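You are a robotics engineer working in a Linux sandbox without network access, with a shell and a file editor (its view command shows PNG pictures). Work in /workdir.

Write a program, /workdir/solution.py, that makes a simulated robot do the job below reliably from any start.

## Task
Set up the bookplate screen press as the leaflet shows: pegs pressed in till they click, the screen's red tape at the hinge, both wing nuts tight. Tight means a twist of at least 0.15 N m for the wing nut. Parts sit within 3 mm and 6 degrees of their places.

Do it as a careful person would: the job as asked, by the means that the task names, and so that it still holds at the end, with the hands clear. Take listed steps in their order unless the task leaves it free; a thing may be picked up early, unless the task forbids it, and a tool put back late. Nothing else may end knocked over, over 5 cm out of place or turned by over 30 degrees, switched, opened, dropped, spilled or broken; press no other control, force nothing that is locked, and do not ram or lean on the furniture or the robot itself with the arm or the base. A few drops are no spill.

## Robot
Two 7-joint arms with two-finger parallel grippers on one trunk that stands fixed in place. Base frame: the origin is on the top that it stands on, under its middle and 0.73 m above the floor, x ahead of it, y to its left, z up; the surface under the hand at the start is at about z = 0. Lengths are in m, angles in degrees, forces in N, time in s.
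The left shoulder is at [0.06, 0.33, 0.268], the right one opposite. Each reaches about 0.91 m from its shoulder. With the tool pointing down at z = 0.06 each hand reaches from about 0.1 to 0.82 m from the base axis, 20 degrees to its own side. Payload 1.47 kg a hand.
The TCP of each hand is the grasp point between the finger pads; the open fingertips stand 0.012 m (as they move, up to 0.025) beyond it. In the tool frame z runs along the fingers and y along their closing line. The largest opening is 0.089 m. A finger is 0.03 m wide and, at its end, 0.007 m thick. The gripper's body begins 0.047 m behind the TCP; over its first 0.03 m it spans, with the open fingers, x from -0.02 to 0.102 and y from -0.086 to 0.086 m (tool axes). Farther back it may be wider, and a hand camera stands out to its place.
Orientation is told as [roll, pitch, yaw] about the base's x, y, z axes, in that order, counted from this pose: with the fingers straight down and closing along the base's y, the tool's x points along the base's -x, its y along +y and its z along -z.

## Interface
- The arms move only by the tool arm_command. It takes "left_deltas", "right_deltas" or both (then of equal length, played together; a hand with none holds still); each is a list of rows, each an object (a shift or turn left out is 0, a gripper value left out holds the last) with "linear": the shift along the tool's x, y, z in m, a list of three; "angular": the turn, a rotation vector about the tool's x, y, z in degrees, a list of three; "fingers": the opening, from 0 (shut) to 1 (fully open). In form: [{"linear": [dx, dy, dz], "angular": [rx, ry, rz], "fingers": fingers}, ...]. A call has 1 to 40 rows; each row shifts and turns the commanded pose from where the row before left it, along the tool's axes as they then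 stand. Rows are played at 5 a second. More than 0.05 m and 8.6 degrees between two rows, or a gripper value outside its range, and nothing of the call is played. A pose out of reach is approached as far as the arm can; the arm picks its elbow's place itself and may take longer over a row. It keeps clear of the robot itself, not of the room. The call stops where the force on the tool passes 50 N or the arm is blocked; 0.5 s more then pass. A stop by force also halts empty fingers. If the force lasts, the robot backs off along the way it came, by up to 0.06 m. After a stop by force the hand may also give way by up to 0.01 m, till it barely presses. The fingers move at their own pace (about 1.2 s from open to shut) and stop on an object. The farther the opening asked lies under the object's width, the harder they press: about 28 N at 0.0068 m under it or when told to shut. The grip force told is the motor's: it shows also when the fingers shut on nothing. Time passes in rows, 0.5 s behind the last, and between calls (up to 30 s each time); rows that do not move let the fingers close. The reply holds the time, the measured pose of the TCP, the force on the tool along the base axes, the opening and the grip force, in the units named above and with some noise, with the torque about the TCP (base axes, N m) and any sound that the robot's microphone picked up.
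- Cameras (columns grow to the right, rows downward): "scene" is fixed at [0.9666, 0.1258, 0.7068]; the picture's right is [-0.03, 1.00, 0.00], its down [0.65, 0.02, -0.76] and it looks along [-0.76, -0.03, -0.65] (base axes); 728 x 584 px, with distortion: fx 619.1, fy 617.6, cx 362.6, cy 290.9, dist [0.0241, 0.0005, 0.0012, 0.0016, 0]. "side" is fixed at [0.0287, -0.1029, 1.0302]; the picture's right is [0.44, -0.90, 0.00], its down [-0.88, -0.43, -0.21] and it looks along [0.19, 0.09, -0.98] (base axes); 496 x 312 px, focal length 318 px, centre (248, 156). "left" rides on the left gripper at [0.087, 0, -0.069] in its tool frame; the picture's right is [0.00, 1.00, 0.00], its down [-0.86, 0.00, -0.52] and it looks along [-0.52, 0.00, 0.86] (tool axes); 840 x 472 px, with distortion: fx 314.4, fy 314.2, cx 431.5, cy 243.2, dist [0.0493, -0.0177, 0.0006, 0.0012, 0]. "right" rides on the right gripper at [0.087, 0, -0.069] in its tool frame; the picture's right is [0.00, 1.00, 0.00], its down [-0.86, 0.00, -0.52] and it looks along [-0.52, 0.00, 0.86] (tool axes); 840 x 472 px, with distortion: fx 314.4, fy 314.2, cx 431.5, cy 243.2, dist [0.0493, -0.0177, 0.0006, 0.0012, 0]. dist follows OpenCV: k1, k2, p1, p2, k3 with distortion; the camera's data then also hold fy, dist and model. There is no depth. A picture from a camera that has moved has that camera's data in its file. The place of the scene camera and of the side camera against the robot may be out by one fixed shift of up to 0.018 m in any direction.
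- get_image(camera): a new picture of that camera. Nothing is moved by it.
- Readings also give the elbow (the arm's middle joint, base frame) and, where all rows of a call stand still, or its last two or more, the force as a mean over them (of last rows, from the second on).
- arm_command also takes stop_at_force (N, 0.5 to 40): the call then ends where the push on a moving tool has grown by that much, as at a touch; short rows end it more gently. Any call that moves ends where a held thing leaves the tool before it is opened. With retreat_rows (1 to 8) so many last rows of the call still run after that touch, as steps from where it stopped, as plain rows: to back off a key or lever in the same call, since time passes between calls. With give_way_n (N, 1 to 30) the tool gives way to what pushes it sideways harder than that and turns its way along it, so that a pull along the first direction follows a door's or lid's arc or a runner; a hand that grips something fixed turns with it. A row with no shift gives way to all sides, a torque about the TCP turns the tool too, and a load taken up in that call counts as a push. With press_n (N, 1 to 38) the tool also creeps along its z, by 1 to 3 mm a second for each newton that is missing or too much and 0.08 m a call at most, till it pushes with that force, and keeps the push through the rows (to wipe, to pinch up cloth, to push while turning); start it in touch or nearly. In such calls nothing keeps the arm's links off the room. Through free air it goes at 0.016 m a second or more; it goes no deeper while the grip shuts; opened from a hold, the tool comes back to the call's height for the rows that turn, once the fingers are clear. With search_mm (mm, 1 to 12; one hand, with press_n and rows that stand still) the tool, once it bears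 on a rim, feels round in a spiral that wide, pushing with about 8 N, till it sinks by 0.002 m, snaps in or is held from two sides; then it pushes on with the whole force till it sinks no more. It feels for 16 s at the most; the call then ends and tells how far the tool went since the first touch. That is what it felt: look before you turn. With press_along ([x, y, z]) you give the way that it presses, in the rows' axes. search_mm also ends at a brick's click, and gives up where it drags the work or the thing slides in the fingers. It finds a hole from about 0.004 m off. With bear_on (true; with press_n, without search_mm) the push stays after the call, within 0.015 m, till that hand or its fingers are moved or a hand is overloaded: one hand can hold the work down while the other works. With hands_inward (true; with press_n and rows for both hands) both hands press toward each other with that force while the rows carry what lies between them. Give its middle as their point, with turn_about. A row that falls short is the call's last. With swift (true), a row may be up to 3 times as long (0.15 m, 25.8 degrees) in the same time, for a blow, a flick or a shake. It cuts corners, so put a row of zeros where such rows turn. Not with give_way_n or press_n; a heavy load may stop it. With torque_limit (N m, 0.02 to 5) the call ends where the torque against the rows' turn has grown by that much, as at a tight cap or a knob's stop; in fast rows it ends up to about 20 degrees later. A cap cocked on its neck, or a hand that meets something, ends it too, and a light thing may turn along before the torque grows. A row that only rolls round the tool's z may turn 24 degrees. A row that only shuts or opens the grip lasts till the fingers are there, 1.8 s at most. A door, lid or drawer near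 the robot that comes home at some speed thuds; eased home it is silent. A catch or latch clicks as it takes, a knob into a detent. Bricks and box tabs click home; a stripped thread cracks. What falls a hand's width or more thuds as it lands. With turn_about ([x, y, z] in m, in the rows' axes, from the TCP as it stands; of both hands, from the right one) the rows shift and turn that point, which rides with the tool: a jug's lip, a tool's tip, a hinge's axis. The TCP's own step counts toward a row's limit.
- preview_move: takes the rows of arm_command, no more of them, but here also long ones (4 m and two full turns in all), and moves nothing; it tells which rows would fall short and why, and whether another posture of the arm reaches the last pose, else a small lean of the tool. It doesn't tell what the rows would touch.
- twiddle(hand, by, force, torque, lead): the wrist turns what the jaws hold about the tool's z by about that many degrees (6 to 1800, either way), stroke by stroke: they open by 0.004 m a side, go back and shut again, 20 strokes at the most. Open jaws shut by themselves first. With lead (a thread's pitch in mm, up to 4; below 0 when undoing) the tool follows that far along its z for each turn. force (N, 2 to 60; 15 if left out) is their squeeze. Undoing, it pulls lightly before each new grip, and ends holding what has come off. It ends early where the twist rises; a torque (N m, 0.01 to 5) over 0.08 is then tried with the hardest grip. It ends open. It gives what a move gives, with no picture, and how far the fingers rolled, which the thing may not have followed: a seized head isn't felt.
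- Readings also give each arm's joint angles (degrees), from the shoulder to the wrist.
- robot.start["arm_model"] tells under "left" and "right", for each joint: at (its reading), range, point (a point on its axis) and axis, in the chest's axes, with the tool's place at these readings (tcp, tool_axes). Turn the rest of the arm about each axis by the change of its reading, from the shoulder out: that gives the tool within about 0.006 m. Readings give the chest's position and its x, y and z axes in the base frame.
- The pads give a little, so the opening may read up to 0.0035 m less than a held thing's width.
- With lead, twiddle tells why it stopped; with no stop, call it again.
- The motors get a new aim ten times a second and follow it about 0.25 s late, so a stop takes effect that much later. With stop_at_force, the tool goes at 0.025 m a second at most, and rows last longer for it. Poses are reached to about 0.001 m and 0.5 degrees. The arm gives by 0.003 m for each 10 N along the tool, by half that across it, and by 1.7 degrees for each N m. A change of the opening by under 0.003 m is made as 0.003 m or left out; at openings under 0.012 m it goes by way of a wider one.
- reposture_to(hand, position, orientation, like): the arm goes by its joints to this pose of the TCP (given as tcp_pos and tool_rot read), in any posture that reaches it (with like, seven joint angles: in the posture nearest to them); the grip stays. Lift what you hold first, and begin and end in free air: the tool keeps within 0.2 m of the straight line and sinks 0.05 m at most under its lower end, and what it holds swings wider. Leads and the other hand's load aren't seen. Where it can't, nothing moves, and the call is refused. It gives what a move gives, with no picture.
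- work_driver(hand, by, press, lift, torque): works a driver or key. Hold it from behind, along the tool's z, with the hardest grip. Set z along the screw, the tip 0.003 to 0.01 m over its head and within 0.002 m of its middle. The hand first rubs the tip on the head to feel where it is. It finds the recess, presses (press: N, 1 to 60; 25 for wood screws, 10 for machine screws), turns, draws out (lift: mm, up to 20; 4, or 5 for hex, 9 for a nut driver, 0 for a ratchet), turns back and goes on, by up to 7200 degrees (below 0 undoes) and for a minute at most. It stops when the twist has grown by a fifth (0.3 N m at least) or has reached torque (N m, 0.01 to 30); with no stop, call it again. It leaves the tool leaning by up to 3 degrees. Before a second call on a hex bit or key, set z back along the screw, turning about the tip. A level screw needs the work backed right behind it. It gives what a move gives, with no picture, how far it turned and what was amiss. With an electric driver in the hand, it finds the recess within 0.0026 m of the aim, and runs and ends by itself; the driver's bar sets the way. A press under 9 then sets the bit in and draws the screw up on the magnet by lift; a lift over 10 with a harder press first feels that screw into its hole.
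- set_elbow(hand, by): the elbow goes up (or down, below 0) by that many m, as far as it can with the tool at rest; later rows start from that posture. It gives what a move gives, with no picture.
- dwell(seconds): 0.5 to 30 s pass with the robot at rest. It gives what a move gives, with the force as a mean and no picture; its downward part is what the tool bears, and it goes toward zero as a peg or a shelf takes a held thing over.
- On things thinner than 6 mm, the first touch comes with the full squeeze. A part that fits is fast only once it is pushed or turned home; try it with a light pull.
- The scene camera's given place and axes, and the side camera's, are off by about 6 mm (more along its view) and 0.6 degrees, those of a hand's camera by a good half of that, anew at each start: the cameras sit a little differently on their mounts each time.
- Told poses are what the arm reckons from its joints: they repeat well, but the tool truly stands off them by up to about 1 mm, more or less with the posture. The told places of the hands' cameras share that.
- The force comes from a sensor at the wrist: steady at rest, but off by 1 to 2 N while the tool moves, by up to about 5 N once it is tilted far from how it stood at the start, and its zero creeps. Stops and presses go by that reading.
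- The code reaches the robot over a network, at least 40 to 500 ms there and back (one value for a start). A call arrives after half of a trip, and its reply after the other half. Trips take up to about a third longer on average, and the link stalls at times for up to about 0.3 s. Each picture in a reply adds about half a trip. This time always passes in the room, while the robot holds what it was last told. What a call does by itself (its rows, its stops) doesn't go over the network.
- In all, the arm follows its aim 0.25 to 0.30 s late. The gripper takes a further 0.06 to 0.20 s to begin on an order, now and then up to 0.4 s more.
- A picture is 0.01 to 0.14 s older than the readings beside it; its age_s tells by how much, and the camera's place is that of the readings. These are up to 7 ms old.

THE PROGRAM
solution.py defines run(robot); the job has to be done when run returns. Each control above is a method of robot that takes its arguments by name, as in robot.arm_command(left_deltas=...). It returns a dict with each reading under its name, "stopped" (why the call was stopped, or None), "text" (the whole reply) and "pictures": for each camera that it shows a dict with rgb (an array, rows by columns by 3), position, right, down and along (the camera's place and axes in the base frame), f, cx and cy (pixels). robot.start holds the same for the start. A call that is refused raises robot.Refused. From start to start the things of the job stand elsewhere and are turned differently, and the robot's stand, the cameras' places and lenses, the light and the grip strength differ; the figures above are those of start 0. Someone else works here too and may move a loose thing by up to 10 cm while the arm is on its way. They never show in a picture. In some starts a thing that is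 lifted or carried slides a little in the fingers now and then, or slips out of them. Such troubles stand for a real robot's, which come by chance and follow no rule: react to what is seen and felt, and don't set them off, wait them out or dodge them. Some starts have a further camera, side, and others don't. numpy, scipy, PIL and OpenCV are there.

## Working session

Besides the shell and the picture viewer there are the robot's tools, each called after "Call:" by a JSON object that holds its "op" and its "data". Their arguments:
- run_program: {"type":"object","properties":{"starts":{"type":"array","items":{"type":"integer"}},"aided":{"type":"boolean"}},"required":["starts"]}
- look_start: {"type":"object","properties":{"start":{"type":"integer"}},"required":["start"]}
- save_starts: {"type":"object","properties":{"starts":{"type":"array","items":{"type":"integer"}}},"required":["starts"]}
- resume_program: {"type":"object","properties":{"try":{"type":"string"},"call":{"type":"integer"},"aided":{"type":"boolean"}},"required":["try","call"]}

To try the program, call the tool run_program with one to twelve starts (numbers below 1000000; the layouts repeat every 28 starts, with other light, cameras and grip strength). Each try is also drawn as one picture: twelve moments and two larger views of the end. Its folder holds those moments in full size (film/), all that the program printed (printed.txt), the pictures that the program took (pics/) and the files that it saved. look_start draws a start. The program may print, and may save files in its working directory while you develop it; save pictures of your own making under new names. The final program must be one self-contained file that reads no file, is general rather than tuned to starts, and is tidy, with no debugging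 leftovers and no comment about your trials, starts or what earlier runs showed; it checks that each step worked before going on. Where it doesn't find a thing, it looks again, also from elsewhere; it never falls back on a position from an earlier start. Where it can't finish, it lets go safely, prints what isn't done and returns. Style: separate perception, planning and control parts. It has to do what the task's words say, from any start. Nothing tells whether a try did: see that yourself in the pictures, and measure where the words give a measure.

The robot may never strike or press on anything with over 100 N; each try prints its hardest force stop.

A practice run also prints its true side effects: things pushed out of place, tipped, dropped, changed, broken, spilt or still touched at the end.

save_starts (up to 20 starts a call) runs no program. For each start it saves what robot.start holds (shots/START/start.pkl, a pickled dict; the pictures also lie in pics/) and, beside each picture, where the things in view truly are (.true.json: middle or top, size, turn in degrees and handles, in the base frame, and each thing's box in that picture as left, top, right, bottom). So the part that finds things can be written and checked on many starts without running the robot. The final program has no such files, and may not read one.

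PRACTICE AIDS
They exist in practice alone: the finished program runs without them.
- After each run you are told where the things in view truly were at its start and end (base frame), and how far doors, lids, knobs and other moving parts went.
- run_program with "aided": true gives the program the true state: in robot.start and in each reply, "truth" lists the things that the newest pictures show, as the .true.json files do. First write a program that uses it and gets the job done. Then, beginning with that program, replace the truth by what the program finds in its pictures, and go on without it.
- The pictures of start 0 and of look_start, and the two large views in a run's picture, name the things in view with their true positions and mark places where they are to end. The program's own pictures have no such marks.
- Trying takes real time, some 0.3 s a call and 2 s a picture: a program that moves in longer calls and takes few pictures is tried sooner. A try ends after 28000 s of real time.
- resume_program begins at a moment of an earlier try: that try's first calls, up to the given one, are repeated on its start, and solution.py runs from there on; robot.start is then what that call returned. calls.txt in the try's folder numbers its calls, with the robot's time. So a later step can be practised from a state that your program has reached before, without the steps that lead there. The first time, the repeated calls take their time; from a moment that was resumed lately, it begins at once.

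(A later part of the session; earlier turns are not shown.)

View /tmp/m.png

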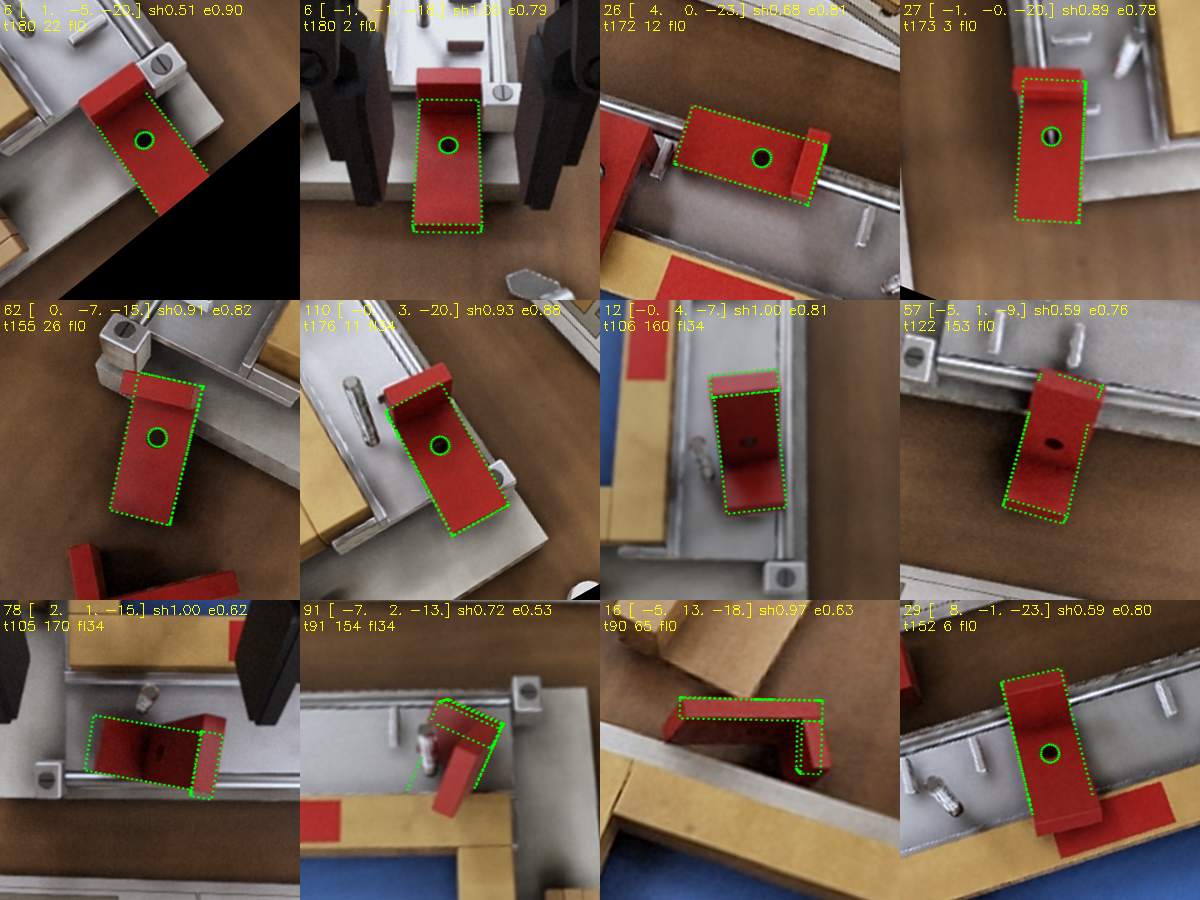

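```bash
cd /workdir; ls; wc -l src/*.py; cat src/24_bench.py
```

```text
__pycache__
dev
old
pics
runs
shots
solution.py
src
start0
   230 src/00_head.py
    81 src/10_shapes.py
   189 src/12_parts.py
   238 src/20_perception.py
   205 src/22_fit.py
   437 src/24_bench.py
   256 src/30_planning.py
   371 src/32_choice.py
   345 src/40_control.py
   515 src/50_job.py
     9 src/90_run.py
  2876 total


BOARD_CLARITY = 0.25


def locate_leaflet(views, board):
    """The leaflet's pose, from the border of its pale face against the table."""
    def contrast(poses, inner, outer):
        total = np.zeros(len(poses))
        points = np.array([transform(pose @ LEAFLET_LEAN, np.r_[inner, outer]) for pose in poses])
        for view in views:
            pale, free = (view.sample(mask, points).reshape(len(poses), 2, -1)
                          for mask in (view.paints["steel"], view.free))
            total += ((pale[:, 0] - pale[:, 1]) * free.min(1)).sum(1)
        return poses[total.argmax()]

    def lower_edge(z):
        return box([0], range(-120, 121, 10), [z])

    def side_edges(y):
        return box([0], (-y, y), range(5, 120, 6))

    half = LEAFLET_HALF_WIDTH / MM
    pose = contrast([board @ at(x) @ turn("z", yaw) for x in range(40, 110)
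                     for yaw in range(-5, 6)], lower_edge(3), lower_edge(-2))
    return contrast([pose @ at(y=y) for y in range(-130, 131)],
                    side_edges(half - 3), side_edges(half + 3))


@dataclass(eq=False)
class Thing:
    """A thing, where it was last seen, how clearly, in which views and on what level.

    A part on the press has a seat and is fast once it needs no more pushing or turning; its pose
    is in the board's frame. The visits count how often a camera was sent to make sure of it.
    """
    kind: Kind
    pose: np.ndarray
    score: float = 0.0
    views: list = ()
    floor: float = 0.0
    seat: np.ndarray = None
    fast: bool = False
    visits: int = 0

    @property
    def height(self):
        """How far it stands above its seat."""
        return self.pose[2, 3] - self.seat[2, 3]

    @property
    def middle(self):
        return transform(self.pose, self.kind.shape.middle)

    @property
    def sure(self):
        """Whether it showed too clearly to be something else."""
        return self.score > self.kind.clarity + 0.37

    @property
    def roll(self):
        """How far a wing nut on its side has rolled toward one wing."""
        lying = self.kind is NUT and slant(self.pose) > 60
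        return float(np.degrees(np.arctan(self.pose[2, 0] / self.pose[2, 1]))) if lying else 0.0

    @property
    def level_pose(self):
        return self.pose @ turn("z", -self.roll)

    @property
    def blocks(self):
        return self.kind.shape.blocks(self.pose)

    def overlaps(self, other):
        """Whether two things take the same room, so that one of them must be a mistake."""
        sizes = self.kind.shape.radius, other.kind.shape.radius
        alike = bool(self.kind.seats) == bool(other.kind.seats)
        return alike and max(sizes) < 2.5 * min(sizes) and (
            np.linalg.norm((self.middle - other.middle)[:2]) < 0.6 * max(sizes))


def fit_resting(kind, sight, views, span, others, floor=0.0, keep=4):
    """The best fit of a thing that rests or leans on a line of sight, given by two points."""
    guesses = []
    for rest in kind.rests:
        middle = transform(shift(z=floor) @ rest, kind.shape.middle)
        place = sight[0] + (sight[1] - sight[0]) * (middle - sight[0])[2] / (sight[1] - sight[0])[2]
        period = kind.period if slant(rest) < 1 else 360
        guesses += [shift(*place) @ turn("z", yaw) @ shift(*-middle) @ shift(z=floor) @ rest
                    for yaw in range(0, max(1, period - 9), 10)]
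    middles = np.array([transform(pose, kind.shape.middle) for pose in guesses])
    depths = np.min([block.distance(middles) for block in others], axis=0)
    guesses = [pose for pose, depth in zip(guesses, depths) if depth > min(0, depths.max() - MM)]
    fitter = Fitter(kind.shape, guesses[0], views, others, span)
    return fitter.loosen(fitter.search(guesses, kind.spreads, keep=keep), 0.12)


def fit_fallen(kind, level, views, others, floor):
    """The fit of a thing at any height and tipped any way, if that is better than a level fit."""
    if not kind.tip or not level.convinces(replace(kind, clarity=0.8 * kind.clarity)):
        return level
    eye, middle = sight = views[0].eye, transform(level.pose, kind.shape.middle)
    tipped = fit_resting(replace(kind, rests=kind.tipped_rests), sight, views,
                         0.4 * kind.shape.radius, others, floor, keep=6)
    fitter = Fitter(kind.shape, level.pose, views, others, 30 * MM)
    steps = np.outer(np.arange(-14, 29, 7) * MM, eye - middle) / np.linalg.norm(eye - middle)
    fit = max((fitter.loosen(fitter.judge(shift(*step) @ start.pose), 0)
               for start in (level, tipped) for step in steps), key=lambda fit: fit.score)
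    fit = fitter.loosen(fit, 0)
    return fit if fit.score > level.score + 0.05 else level


def fit_closely(thing, sight, views, others, fallen):
    """The best fit near a known thing, with each of its rests tried by itself."""
    kind = thing.kind
    fit = max((fit_resting(replace(kind, rests=[rest]), sight, views,
                           0.4 * kind.shape.radius + 4 * MM, others, thing.floor, keep=2)
               for rest in kind.rests), key=lambda fit: fit.score)
    return fit_fallen(kind, fit, views, others, thing.floor) if fallen else fit


def fit_load(views, load, height_known=False):
    """Where a held part is in the tool frame now; it may have slid or swung between the pads.

    The hand's own camera does not tell a shift along the line of sight, so the part is taken to
    have slid downward unless its height is known from a touch.
    """
    tool = views[0].tool
    pose = tool @ load.pose
    axes = (turn("z", heading(tool, 1) - 90) @ turn("x", np.degrees(np.arcsin(tool[2, 1]))))[:3, :3]
    spreads = (2, 1, 0.2, 0.5, 3, 0.5) if height_known else (0.5, 1, 2, 0.5, 3, 0.5)
    fitter = Fitter(load.kind.shape, pose, [view.carried_to(tool) for view in views])
    fit = fitter.refine(pose, np.minimum(spreads, (2, 1, 2, 0.5, 0.7, 0.5)), axes)
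    along = np.clip(transform(load.pose, load.kind.shape.middle)[0], -11 * MM, 11 * MM)
    grip = tool @ shift(along, 0, finger_reach(load.width) - 5 * MM)
    slides = (np.outer(np.arange(-6, 7, 1.5), axes[:, 0]) if height_known
              else np.outer(np.arange(-10.5, 4, 1.5), UP))
    guesses = [shift(*slide * MM) @ grip @ turn("y", swing) @ invert(grip) @ pose
               for slide in slides for swing in range(-30, 31, 6)]

    def belief(fit):
        return fit.score - min(0.2, 0.015 * gap(fit.pose, pose)[1])

    slid = fitter.refine(max(map(fitter.judge, guesses), key=belief).pose, spreads, axes)
    return invert(tool) @ (slid if belief(slid) > belief(fit) + 0.05 else fit).pose


def fit_seated(kind, seat, view, others):
    """The best fit of a part in a seat, at any height that its play allows."""
    fitter = Fitter(kind.shape, seat, [view], others)
    guesses = [seat @ shift(z=height) @ turn("z", yaw)
               for height in np.arange(0, kind.play + MM, 1.5 * MM)
               for yaw in (range(0, 180, 10) if kind is NUT else [0])]
    best = sorted(map(fitter.judge, guesses), key=lambda fit: -fit.score)[:3]
    fit = max((fitter.refine(fit.pose, (0.5, 0.5, 1.5, 1, 1, 3), reach=2.5) for fit in best),
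              key=lambda fit: fit.score)
    return fit if kind.play else fitter.loosen(fit, 0.06)


def fit_offered(views, kind, pose):
    """Where a part is that one hand holds out, from views of both hands."""
    fitter = Fitter(kind.shape, pose, views, span=6 * MM)
    fit = fitter.refine(pose, (1, 1, 1, 2, 2, 2), reach=4)
    found = fitter.search([pose], (3, 3, 3, 5, 5, 5), views[-1].pose[:3, :3])
    return (found if found.score > fit.score + 0.08 else fit).pose


class Bench:
    """What is known of the press, of the things round it and of the room.

    Till the board is found, the leaflet and the wall cover all the places where they may stand.
    """
    SEARCH_ORDER = [SCREEN, PLATEN, JAW, YELLOW_PEG, BLACK_PEG, RACK, JAW_REST, SPACER, NUT,
                    SQUEEGEE]
    BROAD = BOARD, PLATEN.shape, SCREEN.shape, RACK.shape, JAW_REST.shape

    def __init__(self, free_to_y):
        self.board, self.loose, self.fitted, self.fallen = None, [], [], set()
        self.board_showed = True
        self.leaflet = leaflet_blocks(shift(0.46), 0.5)
        self.walls = [Block.around(shift(0.37, free_to_y), box((0, 600), (-400, 0), (0, 900)))]

    def set_board(self, board):
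        """Lays out the room round the board, which stands at the same place in it at first."""
        self.board, self.table = board, board
        self.leaflet = leaflet_blocks(board @ at(55), 0.29)
        self.walls = [Block.around(board, box((-40, 600), (-1000, -600), (0, 900))),
                      Block.around(board, box((270, 600), (-900, 900), (0, 900)))]
        grid = transform(board, level_grid((-0.15, 0, 0), 0.6, 25 * MM)).reshape(-1, 3)
        self.grid = grid[self.inset(grid) > 0]
        self.seen = np.zeros(len(self.grid))

    def inset(self, points):
        """How far some points lie inside the table's edge."""
        local = transform(invert(self.table), points)[:, :2]
        return np.minimum(local - TABLE_TOP.min(0)[:2], TABLE_TOP.max(0)[:2] - local).min(1)

    def fitted_blocks(self, but=None):
        return [block for part in self.fitted if part is not but
                for block in part.kind.shape.blocks(self.board @ part.pose)]

    def press_blocks(self, but=None):
        return [] if self.board is None else BOARD.blocks(self.board) + self.fitted_blocks(but)

    def loose_blocks(self, but=None):
        return [block for thing in self.loose if thing is not but for block in thing.blocks]

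    def blocks(self, but=None):
        """Everything that stands on the table."""
        return MAST + self.leaflet + self.press_blocks(but) + self.loose_blocks(but)

    def bodies(self, broad):
        """Shapes and poses of the known things on which another may come to lie, or of the rest."""
        bodies = [(BOARD, self.board), *((thing.kind.shape, thing.pose) for thing in self.loose),
                  *((part.kind.shape, self.board @ part.pose) for part in self.fitted)]
        return [(shape, pose) for shape, pose in bodies if (shape in self.BROAD) == broad]

    def body_blocks(self, broad):
        return [block for shape, pose in self.bodies(broad) for block in shape.blocks(pose)]

    def floors(self, points):
        """The height at which a small thing would lie over each of some points."""
        return np.max([block.top(points) for block in self.body_blocks(True)], axis=0)

    @property
    def spots(self):
        """Where a small thing would be over each point of the grid."""
        return self.grid + np.outer(self.floors(self.grid) + 8 * MM, UP)

    def known(self, kind):
        return [thing for thing in self.loose if thing.kind is kind]

    def add_part(self, kind, seat):
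        """Notes that a part of a kind has come into a seat; returns it."""
        self.fitted.append(Thing(kind, seat, seat=seat, fast=kind not in (*PEGS, SCREEN, NUT)))
        return self.fitted[-1]

    def part_in(self, seat):
        return next((part for part in self.fitted if part.seat is seat), None)

    def missing(self, kind):
        """How many things of a kind are neither on the press nor surely known to lie somewhere."""
        counted = self.fitted + [thing for thing in self.loose if thing.sure]
        return max(0, max(1, len(kind.seats)) - sum(thing.kind is kind for thing in counted))

    def doubt(self, place):
        """Marks the surroundings of a place as wanting a new look."""
        away = np.linalg.norm((self.grid - place)[:, :2], axis=1)
        self.seen = np.where(away < 0.16, np.minimum(self.seen, 6 * (away - 0.16)), self.seen)

    def lose(self, kind, place):
        """Notes that a thing fell near a place; it may now lie on top of others."""
        self.fallen.add(kind)
        self.doubt(place)

    def next_to_see(self, reachable):
        """The middle of the patch that most wants a look; it then counts as tried."""
        spots = self.spots
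        bare = np.min([block.distance(spots) for block in self.blocks() + self.walls], 0) > 0
        want = np.exp(-2 * self.seen) * bare * reachable(self.grid)
        near = np.linalg.norm(self.grid[:, None, :2] - self.grid[:, :2], axis=2) < 0.08
        best = ((near @ want) * np.sqrt(want)).argmax()
        self.seen += 0.3 * near[best]
        return spots[best]

    def measure_board(self, views, blocks=()):
        """The board's pose as the arm that took some close views reckons it there, or None."""
        fitter = Fitter(BOARD, self.board, views, [*self.fitted_blocks(), *self.loose_blocks(),
                                                   *blocks], span=25 * MM)
        spreads = (2, 2, 0.7, 0.15, 0.15, 0.7)
        fit = max((fitter.refine(self.board, spreads, reach=reach) for reach in (3, 8)),
                  key=lambda fit: fit.edge)
        if fit.edge < BOARD_CLARITY + 0.15:
            guesses = [shift(*step) @ self.board @ turn("z", yaw) for yaw in range(-24, 25, 6)
                       for step in level_grid(np.zeros(3), 0.1, 0.05).reshape(-1, 3)]
            moved = fitter.search(guesses, (5, 5, 0.7, 0.15, 0.15, 3))
            fit = max(fit, replace(moved, edge=moved.edge - 0.2), key=lambda fit: fit.edge)
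        self.board_showed = fit.edge > BOARD_CLARITY
        if not self.board_showed:
            return None
        self.board = shift(*fit.pose[:2, 3]) @ turn("z", heading(fit.pose))
        return fit.pose

    def inspect(self, part, view):
        """Measures a part that was set into its seat; tells whether it is there."""
        kind, seat, board = part.kind, part.seat, self.measure_board([view])
        if board is None:
            return False
        others = self.blocks(but=part)
        fit = fit_seated(kind, board @ seat, view, others)
        if kind in PEGS and not part.fast:      # its head looks much the same on its side
            sight = view.eye, transform(fit.pose, kind.shape.middle)
            lying = replace(kind, rests=[rest for rest in kind.rests if 45 < slant(rest) < 135])
            if fit_resting(lying, sight, [view], 9 * MM, others, BOARD_TOP).score > fit.score:
                return False
        off = invert(board @ seat) @ fit.pose
        askew = slant(off) if kind is NUT or kind.period == ROUND else gap(np.eye(4), off)[1]
        highest = kind.rims[0] if kind.play and not part.fast else 3 * MM
        if (fit.edge < kind.clarity or not fit.convinces(kind, expected=True) or askew > 5.5
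                or np.linalg.norm(off[:2, 3]) > 2.8 * MM or not -3 * MM < off[2, 3] < highest):
            return False
        part.pose = seat @ off
        if part.fast:
            part.pose = shift(z=-part.height) @ part.pose
        return True

    def unclaimed(self, view, kind, but=None):
        """A view in which no known thing of a kind can be taken for another one."""
        poses = [self.board @ part.pose for part in self.fitted if part.kind is kind]
        poses += [thing.pose for thing in self.known(kind) if thing.sure and thing is not but]
        blocks = [block for pose in poses for block in kind.shape.blocks(pose)]
        return view.without(blocks) if blocks else view

    def remeasure(self, thing, view):
        """Measures a thing anew in a close view; tells whether it is still there."""
        kind, others = thing.kind, self.blocks(but=thing)
        view = self.unclaimed(view, kind, but=thing)
        single = Fitter(kind.shape, thing.pose, [view], others)
        sight, views, fallen = (view.eye, thing.middle), [view, *thing.views], kind in self.fallen
        known = Fitter(kind.shape, thing.pose, views, others).refine(thing.pose, kind.spreads)
        found = fit_closely(thing, sight, views, others, fallen)
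        joint = found if found.score > known.score + 0.04 else known
        fit = single.refine(joint.pose, np.minimum(kind.spreads, (2, 2, 0.5, 2, 2, 4)))
        alone = fit_closely(thing, sight, [view], others, fallen) if thing.views else found
        if alone.score > fit.score + 0.15:
            fit, views = alone, [view]
        agrees = np.linalg.norm(transform(fit.pose, kind.shape.middle) - thing.middle) < 4 * MM
        lenient = replace(kind, clarity=min(kind.clarity, 0.45))
        if not fit.convinces(lenient if agrees and thing.sure else kind, expected=True):
            self.forget(thing)
            return False
        thing.pose, thing.views = fit.pose, views[:2]
        thing.score = max(fit.merit, agrees * thing.score)
        return True

    def forget(self, thing):
        self.loose.remove(thing)
        self.doubt(thing.middle)

    def review(self, view):
        """Checks the things that a view should show; then looks for missing ones."""
        for thing in list(self.loose):
            kind, distance = thing.kind, np.linalg.norm(view.eye - thing.middle)
            if view.shows(thing.middle[None])[0] and distance < 0.4:
                fitter = Fitter(kind.shape, thing.pose, [view], self.blocks(but=thing))
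                fit = fitter.refine(thing.pose, kind.spreads, reach=5)
                if fit.share > 0.7 and fit.clarity < 0.75 * kind.clarity:
                    self.forget(thing)
                elif fit.share > 0.7 and distance < 0.26 and not thing.sure:
                    self.remeasure(thing, view)
        self.discover([view])

    def discover(self, views):
        """Looks in some views for all the things that are missing."""
        for atop, by_colour, kind in itertools.product((False, True), (True, False),
                                                       self.SEARCH_ORDER):
            if self.missing(kind) and (kind in self.fallen or not atop):
                self._discover(kind, views, [seed for view in views
                                             for seed in self._seeds(kind, view, by_colour, atop)])
            unsure = [thing for thing in self.known(kind) if not thing.sure]
            for thing in sorted(unsure, key=lambda thing: -thing.score)[2 * self.missing(kind):]:
                self.loose.remove(thing)
        for view in views:
            closeness = np.minimum(1, (0.27 / np.linalg.norm(self.grid - view.eye, axis=1)) ** 2)
            self.seen += closeness * view.shows(self.spots, self.blocks() + view.robot)

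    def _discover(self, kind, views, seeds):
        radius, blocks, found = kind.shape.radius, self.blocks(), []
        for _, misfit, place, floor, view in sorted(seeds, key=lambda seed: seed[0])[:12]:
            if all(np.linalg.norm((thing.middle - place)[:2]) > radius or thing.score < 1
                   for thing in found):
                witnesses = sorted((v for v in views if v is not view and v.shows(place[None])[0]),
                                   key=lambda v: np.linalg.norm(v.eye - place))[:1]
                witnesses = [self.unclaimed(witness, kind) for witness in (view, *witnesses)]
                fit = fit_resting(kind, (view.eye, place), witnesses,
                                  (0.4 + misfit) * radius + 2 * MM, blocks, floor)
                if kind in self.fallen:
                    fit = fit_fallen(kind, fit, witnesses, blocks, floor)
                thing = Thing(kind, fit.pose, fit.merit, witnesses, floor)
                if (fit.convinces(kind) and fit.merit > kind.clarity + 0.05
                        and self.inset([thing.middle]) > 6 * MM
                        and all(block.distance(thing.middle) > 6 * MM for block in view.robot)):
                    found.append(thing)
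        for thing in sorted(found, key=lambda thing: -thing.score):
            rivals = [other for other in self.loose if other.overlaps(thing)]
            if self.missing(kind) and all(other.score < thing.score for other in rivals):
                self.loose = [other for other in self.loose if other not in rivals] + [thing]

    def _unexplained(self, kind, view, by_colour, atop):
        """The mask of a kind's colour, or of all edges, where no known thing explains them.

        It covers either the open table or the tops of the broad things.
        """
        def cover(blocks, grow):
            return view.cover([block.corners for block in blocks], grow)

        mask = view.paints[kind.paint] if by_colour else np.linalg.norm(view.edges, axis=2) > 0.5
        mask = np.uint8(mask) & np.uint8(view.free) & view.cover([transform(self.table, TABLE_TOP)])
        mask &= 1 - cover(MAST + self.leaflet + view.robot + self.body_blocks(False), 3)
        if not atop:
            stands = [thing for thing in self.loose if by_colour and kind.seats
                      and not thing.kind.seats]
            return mask & (1 - cover(self.press_blocks() + [
                block for thing in self.loose if thing not in stands for block in thing.blocks], 3))
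        for shape, pose in () if by_colour else self.bodies(True):
            mask &= 1 - Sketch(view, shape, pose).strokes()
        return mask & cover(self.body_blocks(True), 3 + int(kind.shape.radius / MM))

    def _seeds(self, kind, view, by_colour, atop):
        """Rank, misfit, place and floor of each unexplained patch of about the right size."""
        mask = cv2.morphologyEx(self._unexplained(kind, view, by_colour, atop), cv2.MORPH_CLOSE,
                                disc(3))
        radius = kind.shape.radius
        height = transform(kind.rests[-1 if atop else 0], kind.shape.middle)[2]
        for contour in cv2.findContours(mask, cv2.RETR_LIST, cv2.CHAIN_APPROX_SIMPLE)[0]:
            if len(contour) > 3:
                rim = np.float32(view.ground(contour.astype(float), height)[:, :2])
                middle, sides, _ = cv2.minAreaRect(rim)
                size = np.hypot(*sides) / (2 * radius)
                if 0.4 < size < 1.9 + 0.4 * atop and min(sides) > 0.15 * radius:
                    place = np.r_[middle, height]
                    floor = self._floor_along(view.eye, place, radius) if atop else 0.0
                    nearer = floor / (view.eye[2] - height)
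                    place += nearer * (view.eye - place)
                    misfit = abs(size * (1 - nearer) - 1)
                    if (distance := np.linalg.norm(view.eye - place)) < 0.62:
                        yield distance + 0.2 * misfit, misfit, place, floor, view

    def _floor_along(self, eye, place, radius):
        """The level on which a thing lies that an eye sees as if at a place on the table."""
        levels = np.arange(60, -1, -2) * MM
        middles = place + np.outer(levels / (eye - place)[2], eye - place)
        footprint = level_grid(np.zeros(3), 0.4 * radius, 0.4 * radius).reshape(-1, 1, 3)
        floors = self.floors((middles + footprint).reshape(-1, 3)).reshape(len(footprint), -1)
        floors = np.median(floors, axis=0)
        first = np.argmax(floors > levels - MM)
        return min(floors[first], levels[first] + 2 * MM)
```

```bash
cd /workdir; cat src/50_job.py
```

```text
# ======================================================================================
# The job
# ======================================================================================

class Scout:
    """Moves the cameras about to find the press and its parts."""

    def __init__(self, rig):
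        self.rig, self.bench, self.looks = rig, rig.bench, 0

    def survey(self):
        """Maps the table, and takes some closer looks if parts are still missing then."""
        if not self.bench.loose:
            self._map_table()
        for _ in range(6):
            if any(self.bench.missing(kind) for kind in STEPS):
                self._look_further()

    def _map_table(self):
        """Finds the board, calibrates both cameras on it and looks over the whole table."""
        rig, bench = self.rig, self.bench
        for hand in sorted(rig.hands.values(), key=lambda hand: hand.sign * hand.pose[1, 3]):
            rig.park(hand)
        views = self._find_board()
        for hand in reversed(rig.hands.values()):
            end = 0.5 + hand.sign * bench.board[1, 3]
            for y in np.linspace(0.1, end, int(np.ceil((end - 0.1) / 0.21)) + 1)[1:]:
                views.append(self._overview(hand, 0.28, y))
            self._calibrate(hand)
        for view in views:
            view.remount(view.camera.mount)
        bench.leaflet = leaflet_blocks(locate_leaflet(views, bench.board))
        bench.discover(views)

    def _overview(self, hand, x, y):
        self.rig.travel(hand, sight_pose((x, hand.sign * y, 0), 0.35, hand.sign * 90, 0))
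        return self.rig.look(hand)

    def _find_board(self):
        views = []
        for x, y in ((0.3, 0.1), (0.33, 0.0), (0.27, 0.2)):
            views += [self._overview(hand, x, y) for hand in self.rig.hands.values()]
            for view in views[-2:]:
                if (board := spot_board(view)) is not None:
                    self.bench.set_board(board)
                    return views
        raise Trouble("the press board was not found")

    def _calibrate(self, hand):
        middle = transform(self.bench.board, RINGS.mean(0))
        away = middle - hand.kinematics.base
        bearing = np.degrees(np.arctan2(away[1], away[0]))
        for distance in (0.23, 0.2):
            views = [self.rig.view_of(middle, distance, bearing + hand.sign * yaw, lean, [hand])
                     for yaw, lean in ((310, 10), (240, 35), (180, 0), (120, 35), (50, 0))]
            board = calibrate(hand.camera, list(filter(None, views)), self.bench.board)
            if board is not None:
                self.bench.board = board
                return
        raise Trouble(f"the {hand.side} camera could not be calibrated on the board's rings")

    def _look_further(self):
        """Takes a close look at an unsure thing, or else where the table has been seen least."""
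        def reachable(points):
            return np.min([np.linalg.norm(points - hand.kinematics.base, axis=1)
                           for hand in self.rig.hands.values()], axis=0) < 0.78

        self.looks += 1
        unsure = [thing for thing in self.bench.loose if not thing.sure and thing.visits < 2]
        if unsure and self.looks % 3:
            thing = max(unsure, key=lambda thing: thing.score - thing.visits)
            thing.visits += 1
            target, distance = thing.middle, 0.19
        else:
            target, distance = self.bench.next_to_see(reachable), 0.24
        if view := self.rig.view_of(target, distance, 137.5 * self.looks, 15):
            self.bench.review(view)

    def check_board(self):
        """Looks for the board again, from higher up, if it did not show in the last close view."""
        middle = transform(self.bench.board, BOARD.middle)
        for yaw in (0, 120, 240):
            if not self.bench.board_showed and (view := self.rig.view_of(middle, 0.33, yaw, 0)):
                self.bench.measure_board([view])
        if not self.bench.board_showed:
            raise Trouble("the press board is no longer found")

    def find(self, kind, looks):
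        """Looks round till all things of a kind are surely known; tells whether they are."""
        for _ in range(looks):
            if self.bench.missing(kind):
                self._look_further()
        return not self.bench.missing(kind)


class Handler:
    """Picks things up, passes them on and lays them down."""
    HEAVIEST = 3.0

    def __init__(self, rig):
        self.rig, self.bench = rig, rig.bench

    def pick_up(self, thing, plan):
        """Grasps a thing; returns the hand, or None if a close look calls for another plan."""
        rig, hand = self.rig, self.rig.hands[plan.side]
        view = rig.approach(plan)
        if not (present := self.bench.remeasure(thing, view)):
            rig.shunned.append(plan.tool)
        self.bench.review(view)
        choices = all_round(thing.kind, [plan.grasp])
        plan = present and rig.planner(hand, thing).pick(thing, choices, near=plan.tool)
        if not plan or thing not in self.bench.loose:
            return None
        hand.grip(plan.opening)
        if abs(thing.roll) > 5:     # the lower wing's tip lies right on the table
            plan.tool = raised(plan.tool, -1 * MM)
        with rig.risking(plan.tool):
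            self._grasp(hand, thing, plan)
            self._lift(hand, thing, plan)
        return hand

    def _lift(self, hand, thing, plan):
        """Lifts a grasped thing; it is put back if something heavy comes along."""
        start = hand.aim
        self.bench.loose.remove(thing)
        for pose in [raised(start, 5 * MM), *way_out(start)[:1 + plan.draws_back]]:
            hand.move(pose, step=10 * MM)
            if np.linalg.norm(hand.force * (0.4, 0.4, 1)) > self.HEAVIEST:
                hand.advance(start)
                self.bench.loose.append(thing)
                hand.let_go(plan.opening)
                raise Trouble(f"the {thing.kind.name} is caught on something")
        hand.check_load()

    @staticmethod
    def _grasp(hand, thing, plan):
        hand.take(plan.tool, plan.grasp, thing.kind.name)
        off = difference(plan.tool, hand.pose)[0] * (1, 0, 1)
        hand.load = Load(thing.kind, invert(plan.tool @ shift(*off)) @ thing.pose, hand.opening,
                         thing.pose)

    def hand_over(self, giver, seat):
        """Passes what a hand holds to the other, in a grasp that can seat it; returns that hand."""
        rig, taker, load = self.rig, self.rig.other(giver), giver.load
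        plans = plan_handover(rig.planner(giver), rig.planner(taker), load, seat)
        if not plans:
            raise Trouble(f"the hands cannot meet to pass the {load.kind.name}")
        give, take = plans
        on_part = invert(give.tool @ load.pose) @ take.tool
        rig.travel(giver, give.tool, give.joints)
        views = [rig.measure_load(giver)]
        pose = offered = giver.pose @ load.pose
        rig.move(taker, backed(pose @ on_part, 2 * STAND_OFF), take.joints)
        taker.grip(take.opening)
        for distance in (2 * STAND_OFF, STAND_OFF, 15 * MM):
            if len(views) > 1 and taker.advance(backed(pose @ on_part, distance)):
                raise Trouble("the hands touched each other")
            views.append(rig.look(taker))
            pose = fit_offered(views, load.kind, offered)
        self._grasp(taker, Thing(load.kind, pose), replace(take, tool=pose @ on_part))
        giver.load, taker.load.rest = None, seat
        giver.grip(give.opening)
        giver.move(backed(giver.aim, 20 * MM), step=5 * MM)
        giver.follow([backed(giver.aim, 2 * STAND_OFF - 20 * MM)])
        taker.rest()
        taker.check_load()
        return taker

    def lay_down(self, hand):
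        """Lays what a hand holds on a new, free place, if possible the same way up as before."""
        rig, load, planner = self.rig, hand.load, self.rig.planner(hand)
        places = free_places(rig.planners(), self.bench, load.kind, load.rest[:3, 3])
        plan = (planner.set_down(load, load.rest, *places)
                or planner.set_down(load, DOWN @ load.pose, *places))
        if not plan:
            raise Trouble(f"there is no place to lay the {load.kind.name} down")
        with rig.risking(plan.tool):
            rig.travel(hand, way_out(plan.tool)[-1], plan.joints)
        hand.rest()
        hand.advance(raised(plan.tool, LIFT))
        hand.check_load()
        hand.lower(plan.tool, 2.0)
        thing = Thing(load.kind, hand.pose @ load.pose)
        self.bench.loose.append(thing)
        hand.let_go(plan.opening)
        view = rig.look(hand)
        self.bench.remeasure(thing, view)
        self.bench.review(view)

    def set_aside(self, thing):
        """Lays a thing so that it is easy to get at; tells whether it can be picked up at all."""
        plan = plan_shift(self.rig.planners(thing), thing)
        if plan and (hand := self.pick_up(thing, plan)):
            tipped = easiest(rightings(thing), hand.pose) @ thing.pose
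            hand.load.rest = rigid(tipped[:3, :3], thing.middle)
            self.lay_down(hand)
        return bool(plan)

    def clear(self, hand):
        """Backs a hand off after some trouble, and lays down what it still holds."""
        if hand.load:
            hand.rest()
            if hand.has_lost_load:
                self.bench.lose(hand.load.kind, hand.pose[:3, 3])
                hand.load = None
        if hand.load:
            if hand.pose[2, 3] < 0.16 and hand.advance(raised(hand.aim, 35 * MM)):
                hand.advance(backed(hand.aim, STAND_OFF))
            self.lay_down(hand)
        elif hand.pose[2, 3] < 0.2:
            hand.advance(backed(hand.aim, STAND_OFF))

    def release(self, hand):
        """Lowers what a hand holds onto whatever is under it and lets go."""
        if hand.load:
            self.bench.lose(hand.load.kind, hand.pose[:3, 3])
            hand.advance(raised(hand.aim, -hand.aim[2, 3]))
            hand.let_go(hand.opening + 10 * MM)


class Setter:
    """Sets parts into their seats on the press and makes them fast."""
    PEG_PUSH, SCREEN_PUSH = 40.0, 4.0
    TORQUE = 0.35

    def __init__(self, rig):
        self.rig, self.bench = rig, rig.bench

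    def place(self, hand, seat):
        """Brings what a hand holds into a seat and leaves it there."""
        kind = hand.load.kind
        try:
            plan = self._insert(hand, seat)
        except Trouble:
            beside = np.linalg.norm((hand.pose - self.bench.board @ seat)[:2, 3])
            if not hand.has_lost_load or beside > 0.14:
                raise
            print(f"The {kind.name} slipped out of the fingers over its place.")
            return self._check_fallen(hand, seat)
        part = self.bench.add_part(kind, seat)
        part.pose = invert(self.bench.board) @ plan.tool @ hand.load.pose
        self._leave(hand, part, plan)

    def _leave(self, hand, part, plan):
        """Lets go of a part and checks it; a peg or the screen is first pushed home."""
        try:
            if part.kind is SCREEN:
                part.fast = hand.slide(self.bench.board[:3, 0], self.SCREEN_PUSH)
            elif part.kind in PEGS:
                if not hand.clicked:
                    hand.lower(plan.tool, self.PEG_PUSH)
                part.fast = hand.clicked
        finally:
            hand.let_go(plan.opening)
        self.confirm(part, hand, part.fast and part.kind in PEGS)

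    def _check_fallen(self, hand, seat):
        """Checks whether a part that slipped out over its seat has fallen into it."""
        kind, hand.load = hand.load.kind, None
        hand.advance(raised(hand.aim, 25 * MM))
        hand.grip(MAX_OPENING / 2)
        self.confirm(self.bench.add_part(kind, seat), hand)

    def _insert(self, hand, seat):
        """Feels for the seat with what a hand holds; returns the plan with the tool's last goal."""
        load, kind = hand.load, hand.load.kind
        plan, board = self._hover(hand, seat)
        height = kind.rims[0]
        for radius in (1.1 * MM, 1.7 * MM, 2.4 * MM):
            for offset in probe_offsets(radius):
                goal = nearest(seating_tools(load, board @ seat), hand.aim)
                aim = shift(*turn("z", heading(goal, 1) - 90)[:2, :2] @ offset) @ goal
                hand.move(raised(aim, height + 2.5 * MM))
                hand.settle()
                hand.rest()
                hand.check_load()
                height = hand.lower(aim, 5.0)
                if kind.play + 1.5 * MM < height < kind.rims[0] - 0.5 * MM and not hand.clicked:
                    height = hand.lower(aim, 12.0)
                if height < kind.entry or hand.clicked:
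                    return replace(plan, tool=aim)
                hand.move(raised(aim, height + 2.5 * MM))
                if not offset.any():
                    excess = height - kind.rims[0]
                    if excess > 1 * MM:
                        load.pose = invert(goal) @ raised(goal @ load.pose, -excess)
                        height -= excess
                    board = self._measure(hand, height_known=excess > -0.5 * MM)
        raise Trouble(f"the {kind.name} did not go into its place")

    def _hover(self, hand, seat):
        """Holds a part over its seat; returns the plan and the board's pose as seen from there."""
        load = hand.load
        for _ in range(3):
            plan = self.rig.planner(hand).put(load, self.bench.board @ seat)
            if not plan:
                raise Trouble(f"the {load.kind.name} cannot be seated as it is held")
            self.rig.travel(hand, raised(plan.tool, load.kind.rims[0] + HOVER), plan.joints)
            board = self._measure(hand)
            goal = nearest(seating_tools(load, board @ seat), plan.tool)
            if close(goal, plan.tool, 5 * MM, 5):
                return plan, board
        raise Trouble(f"the {load.kind.name} does not keep still in the fingers")

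    def _measure(self, hand, height_known=False):
        """Measures the held part and the board; returns the board's pose."""
        view = self.rig.measure_load(hand, height_known)
        board = self.bench.measure_board([view], hand.load_blocks())
        if board is None:
            raise Trouble("the press board does not show")
        return board

    def confirm(self, part, hand=None, felt=False):
        """Checks that a part is in its seat, by the votes of views from several sides.

        A hand that is over it takes the first view. A click or a firm twist counts as one vote.
        """
        middle, lead = transform(self.bench.board, part.middle), int(felt)
        yaw = heading(hand.pose) + 180 if hand else 0
        for swerve in (0, 90, 270, 45, 180):
            if hand and not swerve:
                view = self.rig.look(hand)
            else:
                view = self.rig.view_of(middle, 0.17 + part.kind.shape.radius, yaw + swerve, 25)
            if view:
                lead += 1 if self.bench.inspect(part, view) else -1
            if abs(lead) == 2:
                break
        if lead < 1:
            self.bench.fitted.remove(part)
            self.bench.lose(part.kind, middle)
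            raise Trouble(f"the {part.kind.name} is not in its place")

    def _come_over(self, part, plan):
        """Brings a hand near a part in its seat and measures both it and the board from there."""
        hand = self.rig.hands[plan.side]
        if not self.bench.inspect(part, self.rig.approach(plan)):
            self.confirm(part, hand)
            self.rig.shunned.append(plan.tool)
            raise Trouble(f"the {part.kind.name} did not show clearly")
        return hand

    def push_home(self, part):
        """Takes a new hold of a part that is not quite home in its seat and pushes it there."""
        kind = part.kind
        proud = Thing(kind, raised(self.bench.board @ part.seat, kind.play))
        plan = cheapest_of(planner.pick(proud, all_round(kind, kind.puts))
                           for planner in self.rig.planners(part))
        if not plan:
            raise Trouble(f"no hand can get at the {kind.name}")
        hand = self._come_over(part, plan)
        tool = self.bench.board @ part.seat @ invert(proud.pose) @ plan.tool
        hand.take(raised(tool, kind.play), plan.grasp, kind.name)
        hand.relax()
        self._leave(hand, part, replace(plan, tool=tool))
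        if not part.fast:
            raise Trouble(f"the {kind.name} did not go home")

    def tighten(self, nut):
        """Runs a wing nut down its stud by half turns till it takes the torque."""
        rig, bench = self.rig, self.bench
        plan = rig.handiest(planner.screw(bench.board @ nut.seat) for planner in rig.planners(nut))
        if not plan:
            raise Trouble("no hand can turn the wing nut")

        def hold():
            """The tool pose that holds the nut as it stands now."""
            angle = (heading(plan.tool) - heading(bench.board @ nut.pose) + 90) % 180 - 90
            axis = transform(bench.board, nut.seat[:3, 3])
            return shift(*axis[:2] - plan.tool[:2, 3], nut.height) @ plan.tool @ turn("z", angle)

        hand = self._come_over(nut, replace(plan, tool=hold()))
        hand.move(raised(hold(), STAND_OFF))
        hand.take(hold(), NUT_GRIP, NUT.name)
        try:
            tight = self._run_down(hand, plan.tool)
        finally:
            hand.let_go(WING_ROOM)
        self.confirm(nut, hand, tight)
        nut.fast = tight and nut.height < 3 * MM
        if not nut.fast:
            raise Trouble(f"the wing nut is not tight, {nut.height / MM:.1f} mm above its seat")

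    def _run_down(self, hand, middle):
        """Turns a held nut by strokes about a middle pose; tells whether it took the torque."""
        def rest_of_stroke():
            return 90 - difference(middle, hand.aim)[1][2]

        for stroke in range(20):
            hand.relax(3.0 if stroke < 2 else 1.0)
            if (hand.roll(rest_of_stroke(), THREAD_LEAD, 0.8 * self.TORQUE)
                    and hand.wrench(rest_of_stroke() + 10, self.TORQUE)):
                return True
            hand.regrip(-180, WING_ROOM)
        return False


class Job:
    """Sets the parts on the press one after the other."""
    ATTEMPTS = 16

    def __init__(self, robot):
        self.rig = Rig(robot)
        self.bench, self.scout = self.rig.bench, Scout(self.rig)
        self.handler, self.setter = Handler(self.rig), Setter(self.rig)
        self.troubles = Trouble, robot.Refused, ValueError, cv2.error
        self.looked_under = False

    def steps(self):
        """Each step's name with the action that does it."""
        yield "finding the press and its parts", self.scout.survey
        for kind in STEPS:
            for number, seat in enumerate(kind.seats, 1):
                name = f"{kind.name} {number}" if len(kind.seats) > 1 else kind.name
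                yield name, partial(self.install, kind, seat)

    def attempt(self, name, action):
        """Tries a step till it works; tells whether it did."""
        for _ in range(self.ATTEMPTS):
            try:
                action()
                return True
            except self.troubles as trouble:
                print(f"{name}: {trouble}")
                self.recover()
        return False

    def install(self, kind, seat):
        """Sets a part into a seat and makes it fast, going on from where a try broke off."""
        self.scout.check_board()
        if part := self.bench.part_in(seat):
            self.setter.confirm(part)
        else:
            if kind is SCREEN:
                self.make_room(kind, self.bench.board @ seat)
            self.setter.place(self.fetch(kind, self.bench.board @ seat), seat)
        part = self.bench.part_in(seat)
        if not part.fast:
            (self.setter.tighten if kind is NUT else self.setter.push_home)(part)

    def fetch(self, kind, seat):
        """Gets a thing of a kind into a grasp that can seat it; returns the hand.

        One that has fallen onto something is taken first, since it may be in the way.
        """
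        for hand in self.rig.hands.values():
            if hand.load:
                self.handler.clear(hand)
        for _ in range(8):
            self.search(kind)
            wanted = self.bench.known(kind)
            wanted = [thing for thing in wanted if thing.floor and thing.sure] or wanted
            plans = {thing: plan for thing in wanted
                     if (plan := plan_fetch(self.rig.planners(thing), thing, seat))}
            if not plans:
                self.make_way(wanted, seat)
                continue
            thing = min(plans, key=lambda thing: (not thing.sure, plans[thing].cost))
            if hand := self.handler.pick_up(thing, plans[thing]):
                return self.handler.hand_over(hand, seat) if plans[thing].passed_on else hand
        raise Trouble(f"no {kind.name} could be picked up")

    def search(self, kind):
        """Looks for the missing things of a kind; they may lie under a fallen squeegee."""
        if not self.scout.find(kind, 6):
            for thing in self.bench.known(SQUEEGEE):
                if slant(thing.pose) > 45 and not self.looked_under:
                    self.looked_under = True
                    self.bench.doubt(thing.middle)
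                    self.handler.set_aside(thing)
            if not self.scout.find(kind, 16) and not self.bench.known(kind):
                raise Trouble(f"no {kind.name} was found")

    def make_room(self, kind, seat):
        """Moves the things at which no hand could get once a part is in a seat."""
        def shut_in(thing):
            return not plan_shift(self.rig.planners(thing, kind.shape.blocks(seat)), thing)

        later = STEPS[STEPS.index(kind) + 1:]
        for _ in range(4):
            things = [thing for thing in self.bench.loose if thing.kind in later and thing.sure]
            if not any(map(self.handler.set_aside, filter(shut_in, things))):
                break

    def make_way(self, wanted, seat):
        """Moves a thing that cannot be fetched from where it lies, or else what is in the way."""
        kind = wanted[0].kind
        seatable = any(planner.put(nominal_load(kind, grasp), seat)
                       for planner in self.rig.planners() for grasp in kind.puts)
        places = np.array([thing.middle for thing in wanted] if seatable else [seat[:3, 3]])
        neighbours = {thing: min(block.distance(places).min() for block in thing.blocks)
                      for thing in self.bench.loose if thing.kind.seats}
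        for thing in sorted(neighbours, key=neighbours.get):
            if neighbours[thing] < 0.1 and self.handler.set_aside(thing):
                return
        for thing in wanted:
            self.bench.forget(thing)
        raise Trouble(f"no hand can bring the {kind.name} from where it lies to its place")

    def recover(self):
        """Brings both hands clear and empty, so that a step can begin anew."""
        for hand in sorted(self.rig.hands.values(), key=lambda hand: bool(hand.load)):
            for remedy in (self.handler.clear,) * 3 + (self.handler.release,):
                try:
                    remedy(hand)
                    break
                except self.troubles as trouble:
                    print(f"clearing the {hand.side} hand: {trouble}")

    def finish(self):
        """Parks both hands."""
        for hand in self.rig.hands.values():
            self.attempt(f"parking the {hand.side} hand", partial(self.rig.park, hand))
```

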